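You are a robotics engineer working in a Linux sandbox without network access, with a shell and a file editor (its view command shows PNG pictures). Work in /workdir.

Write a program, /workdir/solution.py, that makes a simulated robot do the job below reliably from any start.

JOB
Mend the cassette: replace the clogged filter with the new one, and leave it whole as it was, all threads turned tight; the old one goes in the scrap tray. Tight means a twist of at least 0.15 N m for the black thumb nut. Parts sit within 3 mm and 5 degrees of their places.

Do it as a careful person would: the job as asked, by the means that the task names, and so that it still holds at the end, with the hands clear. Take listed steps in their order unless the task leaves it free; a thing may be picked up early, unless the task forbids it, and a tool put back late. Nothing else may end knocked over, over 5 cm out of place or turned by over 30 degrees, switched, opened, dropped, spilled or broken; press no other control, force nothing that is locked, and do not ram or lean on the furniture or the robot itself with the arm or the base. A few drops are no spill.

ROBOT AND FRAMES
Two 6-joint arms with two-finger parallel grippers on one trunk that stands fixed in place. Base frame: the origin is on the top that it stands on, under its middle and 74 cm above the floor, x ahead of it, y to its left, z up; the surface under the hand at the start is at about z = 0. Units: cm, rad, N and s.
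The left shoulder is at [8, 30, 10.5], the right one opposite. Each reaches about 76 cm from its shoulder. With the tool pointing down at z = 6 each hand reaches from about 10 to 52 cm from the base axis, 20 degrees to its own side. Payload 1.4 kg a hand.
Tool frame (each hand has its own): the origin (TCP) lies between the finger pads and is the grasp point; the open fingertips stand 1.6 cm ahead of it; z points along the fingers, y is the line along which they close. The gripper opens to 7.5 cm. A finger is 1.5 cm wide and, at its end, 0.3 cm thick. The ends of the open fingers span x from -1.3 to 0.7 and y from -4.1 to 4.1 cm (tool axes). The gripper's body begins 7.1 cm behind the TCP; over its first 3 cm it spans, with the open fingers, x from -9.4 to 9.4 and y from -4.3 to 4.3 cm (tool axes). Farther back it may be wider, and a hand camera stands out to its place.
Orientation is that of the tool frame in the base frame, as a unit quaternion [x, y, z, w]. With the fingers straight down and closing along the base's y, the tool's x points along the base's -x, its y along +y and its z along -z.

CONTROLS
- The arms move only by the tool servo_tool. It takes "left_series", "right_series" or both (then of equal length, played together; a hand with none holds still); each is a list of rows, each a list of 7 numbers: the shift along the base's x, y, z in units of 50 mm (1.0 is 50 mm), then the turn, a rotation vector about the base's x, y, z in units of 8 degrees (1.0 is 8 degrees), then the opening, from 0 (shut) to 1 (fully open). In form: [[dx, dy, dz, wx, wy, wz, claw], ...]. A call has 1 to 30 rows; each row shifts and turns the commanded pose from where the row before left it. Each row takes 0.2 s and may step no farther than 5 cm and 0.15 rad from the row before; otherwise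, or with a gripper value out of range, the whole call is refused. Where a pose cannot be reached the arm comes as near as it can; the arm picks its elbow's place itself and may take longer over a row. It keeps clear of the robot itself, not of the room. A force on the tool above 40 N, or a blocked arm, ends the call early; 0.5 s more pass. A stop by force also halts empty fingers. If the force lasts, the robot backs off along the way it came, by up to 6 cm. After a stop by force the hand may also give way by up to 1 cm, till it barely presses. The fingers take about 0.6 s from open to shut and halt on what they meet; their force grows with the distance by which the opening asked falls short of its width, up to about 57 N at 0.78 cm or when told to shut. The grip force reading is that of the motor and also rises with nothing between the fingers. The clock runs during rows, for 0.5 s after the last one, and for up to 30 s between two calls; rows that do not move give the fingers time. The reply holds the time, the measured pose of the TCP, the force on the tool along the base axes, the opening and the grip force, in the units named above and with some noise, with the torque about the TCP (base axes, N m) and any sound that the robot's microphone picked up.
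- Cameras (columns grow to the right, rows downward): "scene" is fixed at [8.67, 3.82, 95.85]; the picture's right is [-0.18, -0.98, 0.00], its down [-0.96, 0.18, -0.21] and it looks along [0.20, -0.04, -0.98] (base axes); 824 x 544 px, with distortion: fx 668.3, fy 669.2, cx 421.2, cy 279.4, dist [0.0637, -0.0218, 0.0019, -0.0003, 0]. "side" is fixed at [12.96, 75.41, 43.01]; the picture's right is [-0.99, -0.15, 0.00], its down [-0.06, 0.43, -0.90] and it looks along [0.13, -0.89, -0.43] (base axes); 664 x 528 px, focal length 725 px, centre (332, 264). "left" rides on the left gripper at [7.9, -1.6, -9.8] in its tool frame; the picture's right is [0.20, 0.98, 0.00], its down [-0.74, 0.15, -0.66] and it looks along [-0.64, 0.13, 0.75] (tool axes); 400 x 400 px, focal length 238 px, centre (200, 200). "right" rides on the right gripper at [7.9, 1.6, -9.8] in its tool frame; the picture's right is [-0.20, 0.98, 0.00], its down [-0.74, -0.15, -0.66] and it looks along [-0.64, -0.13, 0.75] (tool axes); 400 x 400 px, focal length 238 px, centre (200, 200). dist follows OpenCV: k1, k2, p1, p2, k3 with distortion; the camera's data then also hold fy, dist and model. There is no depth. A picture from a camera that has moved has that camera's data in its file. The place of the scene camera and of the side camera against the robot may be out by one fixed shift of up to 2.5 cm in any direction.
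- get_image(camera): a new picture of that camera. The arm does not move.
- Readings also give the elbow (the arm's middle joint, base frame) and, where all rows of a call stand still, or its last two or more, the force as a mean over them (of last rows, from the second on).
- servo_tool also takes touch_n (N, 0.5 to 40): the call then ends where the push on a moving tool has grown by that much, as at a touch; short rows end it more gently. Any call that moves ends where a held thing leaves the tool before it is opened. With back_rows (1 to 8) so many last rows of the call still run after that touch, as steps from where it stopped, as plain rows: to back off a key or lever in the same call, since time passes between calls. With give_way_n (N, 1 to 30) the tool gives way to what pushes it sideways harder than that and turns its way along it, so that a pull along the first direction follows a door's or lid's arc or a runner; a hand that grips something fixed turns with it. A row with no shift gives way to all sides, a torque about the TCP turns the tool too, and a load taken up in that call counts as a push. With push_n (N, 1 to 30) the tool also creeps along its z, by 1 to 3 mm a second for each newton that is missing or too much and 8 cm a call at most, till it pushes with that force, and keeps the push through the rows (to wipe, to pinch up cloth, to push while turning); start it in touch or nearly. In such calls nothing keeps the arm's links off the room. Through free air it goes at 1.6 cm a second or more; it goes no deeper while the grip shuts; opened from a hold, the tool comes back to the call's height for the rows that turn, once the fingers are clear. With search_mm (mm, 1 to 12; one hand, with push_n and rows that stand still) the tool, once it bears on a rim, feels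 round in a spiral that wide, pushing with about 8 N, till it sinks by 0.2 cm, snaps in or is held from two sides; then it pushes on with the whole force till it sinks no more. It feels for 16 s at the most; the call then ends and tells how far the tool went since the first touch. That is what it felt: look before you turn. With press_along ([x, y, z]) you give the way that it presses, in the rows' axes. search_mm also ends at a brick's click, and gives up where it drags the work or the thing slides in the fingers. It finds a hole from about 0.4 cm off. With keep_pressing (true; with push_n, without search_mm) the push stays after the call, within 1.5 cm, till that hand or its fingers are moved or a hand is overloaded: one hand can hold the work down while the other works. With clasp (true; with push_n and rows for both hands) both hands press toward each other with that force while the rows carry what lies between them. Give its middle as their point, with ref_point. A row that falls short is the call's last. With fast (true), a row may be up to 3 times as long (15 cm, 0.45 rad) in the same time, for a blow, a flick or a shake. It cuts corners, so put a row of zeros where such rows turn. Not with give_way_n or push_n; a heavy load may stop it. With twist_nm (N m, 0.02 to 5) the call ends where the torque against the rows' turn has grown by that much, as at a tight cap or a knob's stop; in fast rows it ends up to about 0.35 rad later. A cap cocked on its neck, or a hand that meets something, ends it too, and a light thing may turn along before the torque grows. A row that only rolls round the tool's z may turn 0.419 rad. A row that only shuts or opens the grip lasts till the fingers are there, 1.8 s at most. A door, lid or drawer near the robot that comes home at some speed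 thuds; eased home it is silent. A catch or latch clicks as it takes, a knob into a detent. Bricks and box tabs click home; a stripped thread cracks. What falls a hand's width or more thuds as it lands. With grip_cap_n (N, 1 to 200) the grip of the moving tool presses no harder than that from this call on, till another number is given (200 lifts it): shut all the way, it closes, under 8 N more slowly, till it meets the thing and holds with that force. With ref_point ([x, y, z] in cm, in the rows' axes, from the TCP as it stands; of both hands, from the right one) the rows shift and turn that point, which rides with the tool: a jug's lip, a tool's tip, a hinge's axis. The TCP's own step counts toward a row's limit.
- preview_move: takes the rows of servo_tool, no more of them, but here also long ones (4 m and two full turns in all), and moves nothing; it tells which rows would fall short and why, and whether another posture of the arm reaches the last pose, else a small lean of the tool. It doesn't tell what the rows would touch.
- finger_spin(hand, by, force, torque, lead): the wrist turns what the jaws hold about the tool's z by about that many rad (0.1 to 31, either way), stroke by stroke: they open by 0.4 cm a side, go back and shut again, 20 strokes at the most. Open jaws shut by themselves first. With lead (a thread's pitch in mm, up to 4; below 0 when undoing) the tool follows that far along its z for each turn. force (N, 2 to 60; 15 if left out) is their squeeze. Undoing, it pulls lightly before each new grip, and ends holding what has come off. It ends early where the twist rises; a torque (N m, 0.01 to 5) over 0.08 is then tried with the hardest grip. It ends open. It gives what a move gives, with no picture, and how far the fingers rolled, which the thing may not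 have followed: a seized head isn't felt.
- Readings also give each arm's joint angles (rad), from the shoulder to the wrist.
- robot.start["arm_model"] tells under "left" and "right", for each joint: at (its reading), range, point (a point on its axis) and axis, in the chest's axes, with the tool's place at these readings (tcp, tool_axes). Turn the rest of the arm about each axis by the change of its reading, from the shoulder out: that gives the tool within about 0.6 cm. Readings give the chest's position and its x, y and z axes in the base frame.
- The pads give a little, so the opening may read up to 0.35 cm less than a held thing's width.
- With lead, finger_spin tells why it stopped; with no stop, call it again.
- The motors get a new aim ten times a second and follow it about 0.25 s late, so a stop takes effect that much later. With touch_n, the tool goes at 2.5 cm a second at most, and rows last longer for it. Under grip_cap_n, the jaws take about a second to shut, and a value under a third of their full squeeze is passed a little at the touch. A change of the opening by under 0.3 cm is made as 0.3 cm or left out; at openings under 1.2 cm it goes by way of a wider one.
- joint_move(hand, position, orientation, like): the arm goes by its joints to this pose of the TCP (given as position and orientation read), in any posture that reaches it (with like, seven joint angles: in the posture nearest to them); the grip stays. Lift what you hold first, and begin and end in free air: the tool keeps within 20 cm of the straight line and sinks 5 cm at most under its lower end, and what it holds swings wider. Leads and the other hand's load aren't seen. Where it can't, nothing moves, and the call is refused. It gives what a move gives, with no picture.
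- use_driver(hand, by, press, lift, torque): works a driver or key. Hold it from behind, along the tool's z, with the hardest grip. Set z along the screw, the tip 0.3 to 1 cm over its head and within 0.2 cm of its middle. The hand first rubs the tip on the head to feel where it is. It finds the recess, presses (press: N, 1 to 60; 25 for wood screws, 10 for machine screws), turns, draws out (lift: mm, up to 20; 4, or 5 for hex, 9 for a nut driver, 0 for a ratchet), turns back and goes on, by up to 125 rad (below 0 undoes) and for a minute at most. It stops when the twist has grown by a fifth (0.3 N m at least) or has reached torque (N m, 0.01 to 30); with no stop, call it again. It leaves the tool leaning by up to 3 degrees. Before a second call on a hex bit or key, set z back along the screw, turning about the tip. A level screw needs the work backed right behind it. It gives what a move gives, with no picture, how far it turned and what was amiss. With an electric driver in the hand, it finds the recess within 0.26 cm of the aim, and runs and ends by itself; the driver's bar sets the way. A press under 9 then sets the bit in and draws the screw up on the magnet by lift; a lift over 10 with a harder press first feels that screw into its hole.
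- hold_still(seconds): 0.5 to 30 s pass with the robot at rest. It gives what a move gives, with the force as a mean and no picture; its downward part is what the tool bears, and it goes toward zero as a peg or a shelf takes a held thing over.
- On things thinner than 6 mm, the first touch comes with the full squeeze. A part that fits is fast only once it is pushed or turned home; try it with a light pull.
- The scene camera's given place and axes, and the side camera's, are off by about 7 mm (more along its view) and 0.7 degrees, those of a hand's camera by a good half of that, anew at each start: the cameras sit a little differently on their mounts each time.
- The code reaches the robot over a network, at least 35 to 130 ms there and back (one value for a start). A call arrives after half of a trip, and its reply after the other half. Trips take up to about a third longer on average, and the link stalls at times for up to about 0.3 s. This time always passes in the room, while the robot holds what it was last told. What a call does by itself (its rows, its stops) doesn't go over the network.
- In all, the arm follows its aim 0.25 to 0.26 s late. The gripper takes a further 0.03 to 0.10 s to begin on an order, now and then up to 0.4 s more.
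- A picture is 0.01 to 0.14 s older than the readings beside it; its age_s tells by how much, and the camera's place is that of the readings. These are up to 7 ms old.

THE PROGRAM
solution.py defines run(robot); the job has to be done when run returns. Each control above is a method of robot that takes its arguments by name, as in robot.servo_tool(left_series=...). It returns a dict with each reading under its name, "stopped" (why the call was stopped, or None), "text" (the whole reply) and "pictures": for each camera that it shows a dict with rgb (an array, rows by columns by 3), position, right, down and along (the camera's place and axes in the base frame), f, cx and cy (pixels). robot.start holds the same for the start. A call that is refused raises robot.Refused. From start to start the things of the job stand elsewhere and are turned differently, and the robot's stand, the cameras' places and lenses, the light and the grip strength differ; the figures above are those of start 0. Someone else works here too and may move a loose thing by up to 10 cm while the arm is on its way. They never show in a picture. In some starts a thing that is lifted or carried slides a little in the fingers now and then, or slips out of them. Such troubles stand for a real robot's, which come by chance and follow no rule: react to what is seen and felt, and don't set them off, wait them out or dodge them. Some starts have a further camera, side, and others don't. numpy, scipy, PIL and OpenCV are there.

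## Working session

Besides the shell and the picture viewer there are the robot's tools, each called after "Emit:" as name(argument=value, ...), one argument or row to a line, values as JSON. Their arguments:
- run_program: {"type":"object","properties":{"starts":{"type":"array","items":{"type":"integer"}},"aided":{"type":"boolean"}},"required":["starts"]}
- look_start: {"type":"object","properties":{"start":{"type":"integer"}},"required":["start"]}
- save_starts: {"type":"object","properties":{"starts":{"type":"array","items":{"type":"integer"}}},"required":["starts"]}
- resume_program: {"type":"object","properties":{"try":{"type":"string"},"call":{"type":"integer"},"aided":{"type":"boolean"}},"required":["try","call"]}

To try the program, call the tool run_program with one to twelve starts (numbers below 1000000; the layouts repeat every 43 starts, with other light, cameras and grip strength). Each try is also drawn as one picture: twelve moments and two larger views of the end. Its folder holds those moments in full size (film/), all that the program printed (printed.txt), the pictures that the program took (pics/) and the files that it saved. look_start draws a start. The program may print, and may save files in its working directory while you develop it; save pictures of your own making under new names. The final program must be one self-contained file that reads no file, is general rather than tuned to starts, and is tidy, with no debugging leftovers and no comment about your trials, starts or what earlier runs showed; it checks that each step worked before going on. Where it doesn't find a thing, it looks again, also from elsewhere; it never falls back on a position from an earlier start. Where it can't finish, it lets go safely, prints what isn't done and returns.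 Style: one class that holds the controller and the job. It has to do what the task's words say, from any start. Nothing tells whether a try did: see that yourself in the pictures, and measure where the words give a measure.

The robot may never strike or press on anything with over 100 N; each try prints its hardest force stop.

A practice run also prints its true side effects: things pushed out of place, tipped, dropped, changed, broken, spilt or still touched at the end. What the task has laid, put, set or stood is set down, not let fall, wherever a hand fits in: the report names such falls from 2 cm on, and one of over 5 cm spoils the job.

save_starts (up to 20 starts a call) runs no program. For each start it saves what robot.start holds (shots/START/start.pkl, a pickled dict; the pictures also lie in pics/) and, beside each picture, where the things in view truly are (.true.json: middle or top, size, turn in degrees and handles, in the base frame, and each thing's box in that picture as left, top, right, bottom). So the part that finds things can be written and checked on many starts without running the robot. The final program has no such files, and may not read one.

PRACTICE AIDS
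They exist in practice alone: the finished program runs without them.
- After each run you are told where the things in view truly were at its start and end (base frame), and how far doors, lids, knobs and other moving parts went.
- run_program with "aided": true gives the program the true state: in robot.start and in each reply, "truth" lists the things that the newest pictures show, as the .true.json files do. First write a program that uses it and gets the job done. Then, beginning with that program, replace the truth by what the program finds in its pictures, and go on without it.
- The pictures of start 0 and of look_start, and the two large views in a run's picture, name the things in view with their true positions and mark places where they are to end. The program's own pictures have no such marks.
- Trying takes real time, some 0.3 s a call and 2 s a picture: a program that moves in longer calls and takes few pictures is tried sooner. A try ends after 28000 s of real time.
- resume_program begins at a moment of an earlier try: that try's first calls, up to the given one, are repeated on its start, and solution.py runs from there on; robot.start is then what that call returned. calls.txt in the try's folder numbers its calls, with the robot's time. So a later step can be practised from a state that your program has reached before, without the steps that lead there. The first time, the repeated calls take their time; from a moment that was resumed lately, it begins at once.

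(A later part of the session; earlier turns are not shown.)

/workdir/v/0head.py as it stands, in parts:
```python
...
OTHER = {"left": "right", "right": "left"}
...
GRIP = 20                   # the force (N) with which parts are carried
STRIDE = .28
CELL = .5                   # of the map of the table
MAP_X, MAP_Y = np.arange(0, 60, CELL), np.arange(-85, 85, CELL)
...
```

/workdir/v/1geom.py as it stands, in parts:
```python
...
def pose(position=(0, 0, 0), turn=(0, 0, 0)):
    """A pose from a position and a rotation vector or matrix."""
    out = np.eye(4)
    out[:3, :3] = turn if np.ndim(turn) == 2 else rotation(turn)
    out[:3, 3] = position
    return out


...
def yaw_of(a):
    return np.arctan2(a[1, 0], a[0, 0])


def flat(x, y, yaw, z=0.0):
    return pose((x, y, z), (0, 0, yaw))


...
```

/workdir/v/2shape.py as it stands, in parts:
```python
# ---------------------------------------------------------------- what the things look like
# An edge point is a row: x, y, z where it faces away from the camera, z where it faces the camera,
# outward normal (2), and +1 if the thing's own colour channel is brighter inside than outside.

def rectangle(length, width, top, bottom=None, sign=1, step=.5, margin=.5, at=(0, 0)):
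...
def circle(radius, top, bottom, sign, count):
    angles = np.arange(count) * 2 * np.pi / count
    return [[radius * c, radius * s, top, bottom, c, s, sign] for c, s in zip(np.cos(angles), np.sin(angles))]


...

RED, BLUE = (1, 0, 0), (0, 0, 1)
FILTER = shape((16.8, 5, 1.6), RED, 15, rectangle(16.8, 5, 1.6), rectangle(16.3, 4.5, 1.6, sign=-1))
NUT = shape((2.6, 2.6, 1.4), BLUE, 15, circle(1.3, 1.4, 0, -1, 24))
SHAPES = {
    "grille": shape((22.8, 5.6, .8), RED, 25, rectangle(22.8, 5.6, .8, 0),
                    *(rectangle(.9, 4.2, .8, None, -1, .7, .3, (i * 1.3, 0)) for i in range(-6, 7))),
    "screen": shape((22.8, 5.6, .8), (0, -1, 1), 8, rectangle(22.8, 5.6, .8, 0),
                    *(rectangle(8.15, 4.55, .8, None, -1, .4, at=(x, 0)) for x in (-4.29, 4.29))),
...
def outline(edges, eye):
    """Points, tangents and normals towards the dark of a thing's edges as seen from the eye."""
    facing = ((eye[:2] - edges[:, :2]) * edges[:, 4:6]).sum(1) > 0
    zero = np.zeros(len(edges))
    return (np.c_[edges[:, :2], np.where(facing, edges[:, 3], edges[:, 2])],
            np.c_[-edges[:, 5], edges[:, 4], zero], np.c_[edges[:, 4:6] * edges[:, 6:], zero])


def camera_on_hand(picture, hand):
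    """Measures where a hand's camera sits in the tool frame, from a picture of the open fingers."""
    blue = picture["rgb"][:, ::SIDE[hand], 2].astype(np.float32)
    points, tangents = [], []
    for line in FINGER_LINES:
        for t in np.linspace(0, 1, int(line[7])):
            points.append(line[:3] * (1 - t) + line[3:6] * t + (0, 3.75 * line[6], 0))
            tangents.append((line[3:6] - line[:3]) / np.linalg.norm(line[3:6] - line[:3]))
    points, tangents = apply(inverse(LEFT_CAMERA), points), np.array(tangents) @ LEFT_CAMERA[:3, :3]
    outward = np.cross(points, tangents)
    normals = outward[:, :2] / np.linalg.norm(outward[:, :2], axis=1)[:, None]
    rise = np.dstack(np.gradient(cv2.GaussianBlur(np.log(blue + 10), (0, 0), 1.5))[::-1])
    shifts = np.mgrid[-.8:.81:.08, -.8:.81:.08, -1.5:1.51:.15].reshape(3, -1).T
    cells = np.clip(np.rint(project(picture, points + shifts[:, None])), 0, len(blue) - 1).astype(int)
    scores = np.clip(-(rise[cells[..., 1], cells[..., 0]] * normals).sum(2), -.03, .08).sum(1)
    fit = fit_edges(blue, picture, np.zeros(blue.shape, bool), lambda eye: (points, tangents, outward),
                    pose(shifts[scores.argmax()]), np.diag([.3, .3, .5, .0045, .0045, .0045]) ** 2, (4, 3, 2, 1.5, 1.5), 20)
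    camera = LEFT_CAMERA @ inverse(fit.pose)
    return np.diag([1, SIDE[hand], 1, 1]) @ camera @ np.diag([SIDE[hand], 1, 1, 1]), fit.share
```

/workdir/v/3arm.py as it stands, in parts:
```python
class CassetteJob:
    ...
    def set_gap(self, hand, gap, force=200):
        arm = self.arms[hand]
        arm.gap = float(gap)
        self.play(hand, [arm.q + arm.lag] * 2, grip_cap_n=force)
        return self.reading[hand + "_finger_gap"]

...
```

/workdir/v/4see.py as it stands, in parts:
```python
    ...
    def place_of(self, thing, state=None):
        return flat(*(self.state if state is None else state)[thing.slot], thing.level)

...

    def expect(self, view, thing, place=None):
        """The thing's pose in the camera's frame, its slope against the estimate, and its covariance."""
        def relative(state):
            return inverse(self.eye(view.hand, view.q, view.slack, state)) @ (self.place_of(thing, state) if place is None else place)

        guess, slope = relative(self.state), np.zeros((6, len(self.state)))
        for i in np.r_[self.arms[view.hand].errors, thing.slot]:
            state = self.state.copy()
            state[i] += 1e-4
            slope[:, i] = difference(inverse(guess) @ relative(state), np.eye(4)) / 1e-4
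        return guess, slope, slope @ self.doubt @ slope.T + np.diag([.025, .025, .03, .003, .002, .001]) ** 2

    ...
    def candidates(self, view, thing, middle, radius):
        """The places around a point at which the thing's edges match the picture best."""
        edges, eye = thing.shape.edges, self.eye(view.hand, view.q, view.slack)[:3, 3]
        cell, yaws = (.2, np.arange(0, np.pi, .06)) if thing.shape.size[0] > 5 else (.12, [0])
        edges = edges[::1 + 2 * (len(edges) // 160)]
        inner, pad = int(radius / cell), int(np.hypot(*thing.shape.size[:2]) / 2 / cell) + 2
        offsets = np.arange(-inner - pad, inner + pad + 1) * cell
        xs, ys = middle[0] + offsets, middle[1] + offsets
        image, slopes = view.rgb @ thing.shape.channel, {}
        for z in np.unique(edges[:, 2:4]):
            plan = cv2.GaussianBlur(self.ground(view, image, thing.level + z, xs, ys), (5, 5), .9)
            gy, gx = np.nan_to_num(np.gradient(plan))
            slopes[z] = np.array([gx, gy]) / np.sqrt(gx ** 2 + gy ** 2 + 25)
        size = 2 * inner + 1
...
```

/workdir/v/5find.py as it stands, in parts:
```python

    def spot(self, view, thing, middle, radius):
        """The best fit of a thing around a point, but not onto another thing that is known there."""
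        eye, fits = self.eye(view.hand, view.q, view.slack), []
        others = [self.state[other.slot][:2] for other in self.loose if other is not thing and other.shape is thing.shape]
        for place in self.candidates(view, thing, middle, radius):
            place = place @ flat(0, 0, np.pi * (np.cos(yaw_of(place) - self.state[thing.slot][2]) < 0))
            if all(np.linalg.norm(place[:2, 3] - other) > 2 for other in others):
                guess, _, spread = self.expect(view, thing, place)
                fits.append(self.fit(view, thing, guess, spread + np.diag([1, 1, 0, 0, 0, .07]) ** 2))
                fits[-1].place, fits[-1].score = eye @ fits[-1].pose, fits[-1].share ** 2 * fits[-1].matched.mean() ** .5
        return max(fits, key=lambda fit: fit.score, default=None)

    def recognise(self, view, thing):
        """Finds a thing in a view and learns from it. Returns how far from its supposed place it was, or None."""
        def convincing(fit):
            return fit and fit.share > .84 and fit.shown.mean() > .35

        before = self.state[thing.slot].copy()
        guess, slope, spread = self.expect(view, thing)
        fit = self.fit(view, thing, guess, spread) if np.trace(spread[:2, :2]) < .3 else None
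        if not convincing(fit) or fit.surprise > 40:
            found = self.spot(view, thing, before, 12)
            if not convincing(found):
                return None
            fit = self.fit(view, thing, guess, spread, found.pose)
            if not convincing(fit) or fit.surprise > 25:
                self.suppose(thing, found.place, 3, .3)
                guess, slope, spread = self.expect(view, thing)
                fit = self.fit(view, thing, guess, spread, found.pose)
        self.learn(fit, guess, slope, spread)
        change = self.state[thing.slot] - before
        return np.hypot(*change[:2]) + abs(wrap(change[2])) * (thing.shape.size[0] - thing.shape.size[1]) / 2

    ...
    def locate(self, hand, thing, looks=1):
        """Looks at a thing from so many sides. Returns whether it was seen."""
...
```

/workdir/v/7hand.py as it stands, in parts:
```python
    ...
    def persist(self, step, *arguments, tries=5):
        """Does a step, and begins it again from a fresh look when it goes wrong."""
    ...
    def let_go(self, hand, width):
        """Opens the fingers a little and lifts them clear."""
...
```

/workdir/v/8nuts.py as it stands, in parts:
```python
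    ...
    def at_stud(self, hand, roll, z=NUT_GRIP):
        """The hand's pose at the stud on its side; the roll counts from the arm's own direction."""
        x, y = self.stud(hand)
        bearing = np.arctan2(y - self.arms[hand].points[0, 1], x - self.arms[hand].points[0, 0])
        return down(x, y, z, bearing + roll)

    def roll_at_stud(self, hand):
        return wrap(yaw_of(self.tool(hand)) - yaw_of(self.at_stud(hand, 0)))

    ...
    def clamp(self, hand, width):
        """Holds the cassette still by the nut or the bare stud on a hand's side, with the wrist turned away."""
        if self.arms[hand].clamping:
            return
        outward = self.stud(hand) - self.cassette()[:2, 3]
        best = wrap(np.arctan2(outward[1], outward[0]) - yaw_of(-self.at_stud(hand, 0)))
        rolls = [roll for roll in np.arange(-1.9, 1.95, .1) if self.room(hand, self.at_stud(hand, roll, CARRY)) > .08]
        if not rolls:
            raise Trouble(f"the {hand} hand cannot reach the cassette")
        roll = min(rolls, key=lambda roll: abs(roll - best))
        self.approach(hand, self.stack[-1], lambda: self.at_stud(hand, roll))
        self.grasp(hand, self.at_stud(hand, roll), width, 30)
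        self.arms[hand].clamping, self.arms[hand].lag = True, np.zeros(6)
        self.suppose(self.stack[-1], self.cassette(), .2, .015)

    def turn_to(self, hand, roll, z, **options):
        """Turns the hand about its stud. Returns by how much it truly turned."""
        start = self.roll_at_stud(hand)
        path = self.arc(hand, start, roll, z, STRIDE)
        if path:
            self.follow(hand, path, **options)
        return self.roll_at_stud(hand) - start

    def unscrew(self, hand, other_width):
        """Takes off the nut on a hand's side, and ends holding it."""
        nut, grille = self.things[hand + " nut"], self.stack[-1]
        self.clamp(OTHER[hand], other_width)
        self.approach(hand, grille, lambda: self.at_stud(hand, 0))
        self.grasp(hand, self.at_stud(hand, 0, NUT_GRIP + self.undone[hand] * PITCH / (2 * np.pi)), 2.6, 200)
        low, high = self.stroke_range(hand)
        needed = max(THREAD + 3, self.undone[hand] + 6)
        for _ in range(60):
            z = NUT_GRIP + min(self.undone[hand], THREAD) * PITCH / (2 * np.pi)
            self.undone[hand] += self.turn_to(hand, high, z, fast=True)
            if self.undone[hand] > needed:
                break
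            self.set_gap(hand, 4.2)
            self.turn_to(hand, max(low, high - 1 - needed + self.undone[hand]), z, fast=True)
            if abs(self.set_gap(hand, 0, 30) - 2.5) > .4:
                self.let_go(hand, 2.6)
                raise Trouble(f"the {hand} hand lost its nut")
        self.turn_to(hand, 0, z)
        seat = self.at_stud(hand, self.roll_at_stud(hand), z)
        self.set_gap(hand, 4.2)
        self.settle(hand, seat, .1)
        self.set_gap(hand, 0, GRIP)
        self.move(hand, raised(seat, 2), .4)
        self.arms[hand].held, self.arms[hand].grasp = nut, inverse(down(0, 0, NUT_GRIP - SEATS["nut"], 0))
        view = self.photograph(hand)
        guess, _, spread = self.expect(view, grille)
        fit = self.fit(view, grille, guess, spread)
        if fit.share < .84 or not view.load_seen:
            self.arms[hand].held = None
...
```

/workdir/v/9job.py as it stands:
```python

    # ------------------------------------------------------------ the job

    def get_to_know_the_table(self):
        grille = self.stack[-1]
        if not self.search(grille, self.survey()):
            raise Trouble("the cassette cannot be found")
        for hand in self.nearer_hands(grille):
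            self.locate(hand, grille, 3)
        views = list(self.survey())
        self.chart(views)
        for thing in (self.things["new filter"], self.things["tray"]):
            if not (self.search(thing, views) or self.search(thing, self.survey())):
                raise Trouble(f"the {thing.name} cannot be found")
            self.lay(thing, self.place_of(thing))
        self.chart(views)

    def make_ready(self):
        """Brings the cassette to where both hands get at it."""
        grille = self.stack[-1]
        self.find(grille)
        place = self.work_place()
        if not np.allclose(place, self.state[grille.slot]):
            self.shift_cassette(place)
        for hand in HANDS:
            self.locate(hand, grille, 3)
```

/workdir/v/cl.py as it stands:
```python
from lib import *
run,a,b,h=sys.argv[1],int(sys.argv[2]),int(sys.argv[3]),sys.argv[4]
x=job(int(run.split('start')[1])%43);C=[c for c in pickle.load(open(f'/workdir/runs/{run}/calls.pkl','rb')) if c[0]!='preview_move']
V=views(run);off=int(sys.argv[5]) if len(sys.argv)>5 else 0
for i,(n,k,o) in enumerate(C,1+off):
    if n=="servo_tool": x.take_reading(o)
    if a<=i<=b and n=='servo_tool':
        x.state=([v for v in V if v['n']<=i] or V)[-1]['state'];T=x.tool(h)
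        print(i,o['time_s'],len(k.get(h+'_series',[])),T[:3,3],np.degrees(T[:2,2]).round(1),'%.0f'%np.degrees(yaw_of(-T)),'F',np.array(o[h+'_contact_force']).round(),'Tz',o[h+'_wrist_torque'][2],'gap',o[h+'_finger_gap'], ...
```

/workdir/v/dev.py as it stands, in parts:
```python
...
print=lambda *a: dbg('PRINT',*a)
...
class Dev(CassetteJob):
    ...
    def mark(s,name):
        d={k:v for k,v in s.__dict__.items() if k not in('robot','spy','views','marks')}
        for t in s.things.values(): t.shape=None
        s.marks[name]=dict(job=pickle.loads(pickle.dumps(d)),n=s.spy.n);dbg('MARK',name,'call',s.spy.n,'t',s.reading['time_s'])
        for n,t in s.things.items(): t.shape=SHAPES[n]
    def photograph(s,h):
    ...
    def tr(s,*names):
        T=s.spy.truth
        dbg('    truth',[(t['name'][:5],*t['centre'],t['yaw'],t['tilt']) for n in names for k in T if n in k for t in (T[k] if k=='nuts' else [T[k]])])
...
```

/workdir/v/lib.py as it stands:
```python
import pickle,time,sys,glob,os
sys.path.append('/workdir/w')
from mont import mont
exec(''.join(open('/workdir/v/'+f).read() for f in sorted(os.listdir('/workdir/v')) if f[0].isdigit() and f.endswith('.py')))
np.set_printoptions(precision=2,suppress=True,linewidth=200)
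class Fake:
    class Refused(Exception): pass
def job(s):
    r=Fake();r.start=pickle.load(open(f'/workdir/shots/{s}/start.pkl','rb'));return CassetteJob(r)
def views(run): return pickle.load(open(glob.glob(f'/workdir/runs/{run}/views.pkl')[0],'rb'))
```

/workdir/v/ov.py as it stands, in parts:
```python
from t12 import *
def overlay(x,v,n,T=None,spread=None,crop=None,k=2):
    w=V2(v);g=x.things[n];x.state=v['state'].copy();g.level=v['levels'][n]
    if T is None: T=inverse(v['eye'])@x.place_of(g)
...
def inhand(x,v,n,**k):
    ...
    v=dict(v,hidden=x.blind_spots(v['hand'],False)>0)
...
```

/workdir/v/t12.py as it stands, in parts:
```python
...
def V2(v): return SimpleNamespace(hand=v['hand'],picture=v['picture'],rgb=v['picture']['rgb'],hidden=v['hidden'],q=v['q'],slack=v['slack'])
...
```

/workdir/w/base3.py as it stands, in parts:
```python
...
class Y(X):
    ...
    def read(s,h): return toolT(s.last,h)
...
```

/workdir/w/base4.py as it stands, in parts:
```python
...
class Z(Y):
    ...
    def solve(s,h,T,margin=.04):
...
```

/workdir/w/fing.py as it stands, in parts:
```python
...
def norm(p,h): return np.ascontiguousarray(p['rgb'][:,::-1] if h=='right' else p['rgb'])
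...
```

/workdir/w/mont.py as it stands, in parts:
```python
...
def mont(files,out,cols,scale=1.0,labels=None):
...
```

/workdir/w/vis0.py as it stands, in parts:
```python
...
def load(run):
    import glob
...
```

```bash
cd /workdir/v; cat > ed.py <<'E'
def sub(f,a,b):
    s=open('/workdir/v/'+f).read();assert s.count(a)==1,(f,s.count(a),a);open('/workdir/v/'+f,'w').write(s.replace(a,b))
def cut(f,a,b,new):
    s=open('/workdir/v/'+f).read();i=s.index(a);j=len(s) if b is None else s.index(b,i);open('/workdir/v/'+f,'w').write(s[:i]+new+s[j:])
E
python3 - <<'E'
from ed import *
sub('2shape.py','z where it faces the camera,\n# outward','z where it faces the camera (NaN if\n# shading makes it unclear there), outward')
sub('2shape.py','RED, 25, rectangle(22.8, 5.6, .8, 0)','RED, 25, rectangle(22.8, 5.6, .8, np.nan)')
sub('2shape.py','8, rectangle(22.8, 5.6, .8, 0)','8, rectangle(22.8, 5.6, .8, np.nan)')
sub('2shape.py','circle(1.3, 1.4, 0, -1, 24)','circle(1.28, 1.4, .6, -1, 48)')
cut('2shape.py','    facing = ((eye','def camera_on_hand','''    facing = ((eye[:2] - edges[:, :2]) * edges[:, 4:6]).sum(1) > 0
    heights = np.where(facing, edges[:, 3], edges[:, 2])
    edges, heights = edges[np.isfinite(heights)], heights[np.isfinite(heights)]
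    return (np.c_[edges[:, :2], heights], np.c_[-edges[:, 5], edges[:, 4], 0 * heights],
            np.c_[edges[:, 4:6] * edges[:, 6:], 0 * heights])


''')
sub('4see.py','        edges = edges[::1 + 2 * (len(edges) // 160)]\n','        edges = np.nan_to_num(edges[::1 + 2 * (len(edges) // 160)])\n')
sub('4see.py','    def expect(','''    def anchor(self, thing):
        """Makes a thing's present place the reference for both arms and all other things."""
        self.doubt -= self.doubt[:, thing.slot] @ np.linalg.solve(self.doubt[thing.slot, thing.slot], self.doubt[thing.slot]) * .999

    def expect(''')
cut('5find.py','    def spot(','    def recognise','''    def spot(self, view, thing, middle, radius):
        """The best fit of a thing around a point, but not onto a like thing that is known there."""
        def fitted(place):
            guess, _, spread = self.expect(view, thing, place)
            fit = self.fit(view, thing, guess, spread + np.diag([1, 1, 0, 0, 0, .07]) ** 2)
            fit.place, fit.score = eye @ fit.pose, fit.share ** 2 * fit.matched.mean() ** .5
            return fit

        eye, yaw = self.eye(view.hand, view.q, view.slack), self.state[thing.slot][2]
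        others = [self.state[other.slot][:2] for other in self.loose if other is not thing and other.shape is thing.shape]
        fits = [fitted(place @ flat(0, 0, np.pi * (np.cos(yaw_of(place) - yaw) < 0)))
                for place in self.candidates(view, thing, middle, radius)
                if all(np.linalg.norm(place[:2, 3] - other) > 2 for other in others)]
        best = max(fits, key=lambda fit: fit.score, default=None)
        if best and thing.name == "grille" and best.share > .6:
            fits = [fitted(flat(*best.place[:2, 3], yaw_of(best.place), thing.level) @ pose((slots * SLOT, 0, 0)))
                    for slots in (-3, -2, -1, 1, 2, 3)]
            best = max([best, *fits], key=lambda fit: fit.share + .05 * fit.matched.mean())
        return best

''')
sub('2shape.py','(i * 1.3, 0))','(i * SLOT, 0))')
sub('2shape.py','RED, BLUE = ','SLOT = 1.3  # from one slot of the grille to the next\nRED, BLUE = ')
sub('9job.py','''            self.locate(hand, grille, 3)
        views''','''            self.locate(hand, grille, 3)
        self.anchor(grille)
        views''')
sub('8nuts.py','width, 30)','width, 10)')
sub('8nuts.py','2.6, 200)','2.6, 30 if self.undone[hand] else 200)')
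sub('8nuts.py','def turn_to(self, hand, roll, z, **options):','def turn_to(self, hand, roll, z, **options):')
sub('8nuts.py','z, STRIDE)','z, .42 if self.arms[hand].gap else .28)')
sub('0head.py','STRIDE = .28\n','')
sub('8nuts.py','''        self.turn_to(hand, 0, z)
        seat = self.at_stud(hand, self.roll_at_stud(hand), z)
        self.set_gap(hand, 4.2)
''','''        self.set_gap(hand, 4.2)
        self.turn_to(hand, 0, z, fast=True)
        seat = self.at_stud(hand, 0, z)
''')
sub('dev.py',"'t',s.reading['time_s'])\n        for n,t","'t',s.reading['time_s'],'cpu',time.process_time(),time.strftime('%H:%M:%S'))\n        for n,t")
E
cat > t16.py <<'E'
from ov import *
x=job(0);V=views('025_start0');ims=[inhand(x,V[i],'left nut',crop=(140,130,280,235),k=4,spread=np.diag([.3,.03,.03,.005,.005,.001])**2) for i in (36,40)]
x=job(21);V=views('025_start21');v=V[39];x.state=v['state'].copy();x.doubt*=.01;g=x.things['grille']
f=x.spot(V2(v),g,x.state[g.slot],12);print(f.share,(f.place-x.place_of(g))[:2,3])
mont(ims,'m0.png',2,1)
E
python3 t16.py
cat > x8.py <<'E'
RESUME=('025_start0','ready')
def exp(x):
    th=x.things;x.anchor(th['grille'])
    for h,w in(('left',2.6),('right',.6)):
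        x.persist(x.unscrew,h,w,tries=1);x.mark('off '+h);x.let_go(OTHER[h],w)
        x.persist(x.park,th[h+' nut'],[h],tries=2);x.mark('parked '+h)
    for n in('grille','screen'): x.persist(x.park,th[n],tries=2);x.mark(n)
    x.persist(x.discard,th['clogged filter'],tries=2);x.mark('discarded')
    for n in('new filter','screen','grille'): x.persist(x.build_in,th[n],tries=2);x.tr(n,'frame');x.mark('in '+n)
E
./mk.sh x8.py
```

```text
left nut shown 0.40 share 1.00 [-0.03 -0.   -0.    0.02  0.01  0.  ]
left nut shown 0.44 share 0.95 [-0.1  -0.01 -0.01  0.04  0.02  0.  ]
1.0 [-0.01 -0.07]
```

Emit:
resume_program(
  try="025_start0",
  call=76,
  aided=true,
)

```text
start 0: the program ran to its end; ended at 688 s after 299 calls; force stops 0; side effects: none; picture: runs/026_start0/film.png
truly, at the start (base frame, cm): cassette frame middle [27.4, 0.0, 2.8], turned -112.0 degrees; carbon pad middle [27.4, 0.0, 0.7], turned -112.0 degrees; new filter middle [32.1, 24.4, 0.8], turned -151.0 degrees; dust screen middle [27.4, 0.0, 3.1], turned -112.0 degrees; grille middle [27.4, 0.0, 3.9], turned -112.0 degrees; black thumb nut middle [31.2, 9.3, 5.0], turned -112.0 degrees; black thumb nut middle [23.5, -9.2, 5.0], turned -112.0 degrees; clogged filter middle [27.4, 0.0, 1.9], turned -112.0 degrees; scrap tray top [33.5, -22.3, 0.4], turned -94.0 degrees; scrap tray middle [33.5, -22.3, 1.4], turned -94.0 degrees; battery lid middle [33.7, 44.2, 1.7], turned -90.0 degrees; parts board middle [27.9, 49.2, 0.8], turned -90.0 degrees; circuit board middle [30.9, 54.3, 2.1], turned -92.0 degrees; filter cassette leaflet middle [60.8, 6.0, 13.3], turned -92.0 degrees; key mat middle [21.1, 54.4, 1.2], turned -90.0 degrees; remote control leaflet middle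 [53.3, 66.0, 13.3], turned -90.0 degrees
truly, at the end (base frame, cm): cassette frame middle [27.3, 0.2, 2.8], turned -112.0 degrees; carbon pad middle [27.2, 0.1, 0.7], turned -112.0 degrees; new filter middle [27.2, 0.2, 1.9], turned 68.0 degrees; dust screen middle [33.9, -3.8, 0.4], turned -112.0 degrees; grille middle [16.4, 12.1, 0.4], turned -89.0 degrees; black thumb nut middle [21.5, 29.0, 0.7], turned -151.0 degrees; black thumb nut middle [21.0, -33.1, 0.7], turned -167.0 degrees; clogged filter middle [33.7, -22.2, 1.2], turned 176.0 degrees; black battery middle [26.9, 42.0, 1.5], turned -90.0 degrees; black battery middle [26.9, 46.4, 1.5], turned -90.0 degrees; parts board middle [27.9, 49.2, 0.8], turned -90.0 degrees; scrap tray middle [33.5, -22.3, 1.4], turned -94.0 degrees; key mat middle [21.1, 54.4, 1.2], turned -90.0 degrees; circuit board middle [30.9, 54.3, 2.1], turned -92.0 degrees; filter cassette leaflet middle [60.8, 6.0, 13.3], turned -92.0 degrees; remote control leaflet middle [53.3, 66.0, 13.3], turned -90.0 degrees
```

```bash
cd /workdir; grep -v "recognise\|^ *settle\|locate" runs/026_start0/dbg.txt | cut -c1-150 | sed -n '5,200p' | grep -v "^    ~\|^  File" | awk '!/grasp (left|right)/' | head -120
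```

```text
   descend right [ 23.2   -9.13   6.15 121.66] 0.40 -> 0.04
    learn 1 shown 0.61 share 1.00 u 1 [ 0.05  0.06 -0.06  0.   -0.14  0.13]
  descend left [ 30.69   9.45   6.15 140.21] 0.40 -> -0.00
 stroke_range left -> [-2.09  2.09]
   grasp 2 True [ 0.06  0.01 -0.    0.   -0.    0.  ]
MARK off left call 143 t 285.60 cpu 1.23 20:08:54
park left nut .. @ 147 290.40
 parking_place left nut .. .. 1.20 -> [ 21.    29.     0.   -39.71]
 take left nut .. .. @ 147 290.40
   grasp 3 True [-0.01  0.01 -0.   -0.   -0.   -0.  ]
 set_down left [ 21.    29.     0.   -39.71] @ 150 296.80
    grasp 4 True [ 0.02 -0.01 -0.    0.01  0.01 -0.  ]
  descend left [ 20.94  29.04   1.7  140.29] 0.40 -> 0.07
MARK parked left call 159 t 310.10 cpu 1.47 20:09:22
unscrew right 0.60 @ 159 310.10
 clamp left 0.60 @ 159 310.10
     learn 5 shown 0.39 share 1.00 u 4 [ 0.05 -0.05 -0.04 -0.05 -0.01 -0.39]
   descend left [  30.69    9.47    6.15 -110.89] 0.40 -> -0.04
    learn 6 shown 0.78 share 0.98 u 1 [ 0.16  0.04  0.03 -0.01 -0.14 -0.07]
  descend right [  23.18   -8.92    6.15 -129.16] 0.40 -> 0.09
 stroke_range right -> [-2.09  2.09]
   grasp 7 True [-0.03  0.01 -0.    0.02 -0.01  0.  ]
MARK off right call 225 t 448.10 cpu 2.39 20:13:21
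park right nut .. @ 229 452.70
 parking_place right nut .. .. 1.20 -> [ 12.   -16.     0.    51.13]
 take right nut .. .. @ 229 452.70
   grasp 8 True [-0.   -0.02 -0.    0.    0.01 -0.  ]
PRINT Trying again: the place meant for the right nut is not free.
park right nut .. @ 232 457.90
 parking_place right nut .. .. 1.20 -> [ 21.   -33.     0.    51.13]
 take right nut .. .. @ 232 457.90
   grasp 9 True [-0.01  0.   -0.   -0.    0.01  0.  ]
 set_down right [ 21.   -33.     0.    51.13] @ 234 461.10
    grasp 10 True [ 0.    0.   -0.   -0.01  0.01  0.  ]
  descend right [  21.02  -32.97    1.71 -128.87] 0.40 -> 0.16
MARK parked right call 243 t 474.60 cpu 2.72 20:13:47
park grille @ 243 474.60
 parking_place grille .. .. 1.20 -> [16.   12.    0.   91.85]
 take grille .. .. @ 243 474.60
     learn 11 shown 0.90 share 1.00 u 6 [-0.09  0.06  0.08 -0.1   0.15  0.45]
   descend left [26.9   0.34  5.3  68.03] 0.40 -> 0.00
    grasp 12 True [-0.08 -0.05  0.06 -0.27  0.35  0.14]
   grasp 13 True [-0.    0.    0.   -0.1   0.02 -0.02]
 set_down left [16.   12.    0.   91.85] @ 260 503.70
    grasp 14 True [ 0.01 -0.   -0.   -0.01 -0.01  0.04]
  descend left [15.96 12.07  1.59 91.69] 0.40 -> 0.09
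MARK grille call 270 t 521.40 cpu 3.43 20:14:29
park screen @ 270 521.40
 parking_place screen .. .. 2.40 -> [ 38.   -35.     0.    -3.97]
 take screen .. .. @ 270 521.40
     learn 15 shown 0.88 share 0.99 u 3 [-0.12  0.05  0.06 -0.07  0.16  0.24]
   descend right [  26.83    0.27    4.5  -111.76] 0.40 -> 0.00
    grasp 16 True [-0.09  0.02  0.02 -0.28  0.34  0.25]
   grasp 17 True [ 0.   -0.01  0.01 -0.29  0.09 -0.1 ]
 set_down right [ 38.   -35.     0.    -3.97] @ 285 547.80
    grasp 18 True [-0.   -0.    0.01  0.68  0.05  0.01]
  descend right [ 38.08 -35.01   1.6  175.87] 0.40 -> 0.33
MARK screen call 295 t 563.20 cpu 4.00 20:15:15
discard clogged filter @ 295 563.20
 take clogged filter .. @ 295 563.20
     learn 19 shown 0.97 share 0.96 u 2 [-0.05 -0.   -0.01 -0.01  0.22  0.12]
   descend right [  26.84    0.27    3.1  -111.67] 0.40 -> -0.02
    grasp 20 True [-0.01  0.01  0.04 -0.2   0.3  -0.07]
 find tray right @ 308 585.70
     grasp 21 True [ 0.02  0.02  0.05  0.04 -0.64  0.19]
      learn 21 shown 0.56 share 1.00 u 0 [ 0.07  0.04 -0.03 -0.04 -0.01  0.32]
 take clogged filter .. @ 310 589.00
 set_down right [ 33.28 -22.21   0.4   -3.88] @ 310 589.00
    grasp 22 True [-0.02 -0.01 -0.02  0.2   0.48 -0.24]
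  descend right [ 33.29 -22.23   2.18 176.23] 0.40 -> 0.24
MARK discarded call 319 t 605.10 cpu 4.43 20:15:53
build_in new filter @ 319 605.10
 take new filter .. @ 319 605.10
     learn 23 shown 0.87 share 1.00 u 1 [-0.27 -0.02  0.05 -0.04 -0.06  0.3 ]
   descend left [  31.34   24.38    2.   -150.14] 0.40 -> 0.09
    grasp 24 True [ 0.04  0.03 -0.06 -0.08  0.09 -0.03]
    grasp 25 True [-0.    0.01 -0.01  0.41  0.18  0.08]
     learn 25 shown 0.71 share 0.95 u 5 [ 0.05 -0.   -0.13  0.02 -0.08 -0.15]
 guide_home left [  26.88    0.29    1.1  -111.8 ] 1.60 @ 334 627.40
    grasp 26 True [ 0.    0.01 -0.02  0.25  0.01  0.06]
  descend left [26.87  0.34  4.29 68.09] -> 0.09
     grasp 27 True [ 0.01  0.    0.01  0.32 -0.32 -0.07]
  sunk left [26.87  0.34  4.29 68.09] -> True
  descend left [26.88  0.33  3.07 68.16] -> 0.27
     grasp 28 True [-0.01  0.01 -0.01  0.13  0.39  0.04]
  sunk left [26.88  0.33  3.17 68.16] -> True
    truth [('new f', 27.2, 0.2, 1.9, 68.0, 0), ('casse', 27.3, 0.2, 2.8, -112.0, 0)]
MARK in new filter call 349 t 653.50 cpu 5.02 20:16:38
build_in screen @ 349 653.50
 take screen .. @ 349 653.50
     learn 29 shown 0.89 share 0.99 u 8 [-0.07 -0.05  0.23 -0.38 -0.23 -0.04]
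   descend right [ 37.94 -34.98   1.8  175.93] 0.40 -> 0.08
    grasp 30 True [ 0.22  0.01  0.04 -0.48 -0.29  0.02]
    grasp 31 True [ 0.   -0.   -0.02  0.46  0.29 -0.04]
     learn 31 shown 0.57 share 1.00 u 3 [ 0.04  0.08 -0.05 -0.27 -0.06 -0.06]
    grasp 32 True [ 0.    0.01  0.01  0.24 -0.11  0.16]
     learn 32 shown 0.58 share 1.00 u 14 [-0.18 -0.06 -0.01  0.08  0.09  0.06]
 guide_home right [26.83  0.34  2.7  67.71] 2.90 @ 367 683.90
   !! 368 685.90 {'stopped': 'stopped in row 4 (right hand): the held thing left the tool; the commanded pose is now the measured one'}
PRINT Trying again: the screen slipped out of the right hand.
build_in screen @ 368 685.90
 take screen .. @ 368 685.90
     learn 33 shown 0.80 share 0.99 u 4 [-0.4  -5.79 -0.02  0.01  0.04  7.99]
Traceback (most recent call last):
<run_path>.Trouble: the screen was not where it had been
```

```bash
cd /workdir/v; python3 cl.py 026_start0 364 369 right 76; cat > t16.py <<'E'
from ov import *
V=views('026_start0')
for i in (31,32,33): t=V[i]['truth']['dust screen'];print(t['centre'],t['yaw'],t['tilt'])
mont([V[i]['picture']['rgb'][:300,:,::-1].copy() for i in (25,26,27,28,30,31,32,33)],'m0.png',4,1)
C=[c for c in pickle.load(open('/workdir/runs/026_start0/calls.pkl','rb')) if c[0]!='preview_move']
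print(np.array(C[368-77][1]['right_series']),[k for k in C[368-77][2] if 'left_' not in k and 'right_' not in k])
E
python3 t16.py
```

```text
364 680.7 19 [29.83 -1.14  8.66] [-0.   0.1] -22 F [-8. -8. -4.] Tz 0.11 gap 5.55 16.4 
366 683.9 12 [33.04 -2.66  8.97] [ 0.4 -0. ] 38 F [-3. -4. -2.] Tz -0.1 gap 5.55 17.0 
368 685.9 5 [28.5  -0.75  8.63] [-0.  -0.4] 60 F [-4. -7. -2.] Tz 0.1 gap 3.75 0.2 stopped in row 4 (right hand): the held thing left the tool; the commanded pose is now the measured one
369 687.3 2 [28.55 -0.68  8.66] [ 0.1 -0.1] 61 F [-1. -2.  0.] Tz 0.02 gap 7.45 0.1 
[30.5, -1.4, 7.3] 158.0 0
[33.7, -2.6, 7.7] -143.0 1
[33.9, -3.8, 0.4] -112.0 0
[[-0.27  0.1   0.07  0.12 -0.07  0.73  0.  ]
 [-0.26  0.11  0.01  0.04 -0.01  0.74  0.  ]
 [-0.25  0.11 -0.02  0.01 -0.01  0.75  0.  ]
 [-0.24  0.12 -0.02  0.01 -0.01  0.75  0.  ]
 [-0.23  0.13 -0.02  0.01 -0.01  0.76  0.  ]] ['stopped', 'time_s', "right joints allow a turn about the tool's z of", 'chest position', 'chest axes', 'stopped in row 4 (right hand)']
```

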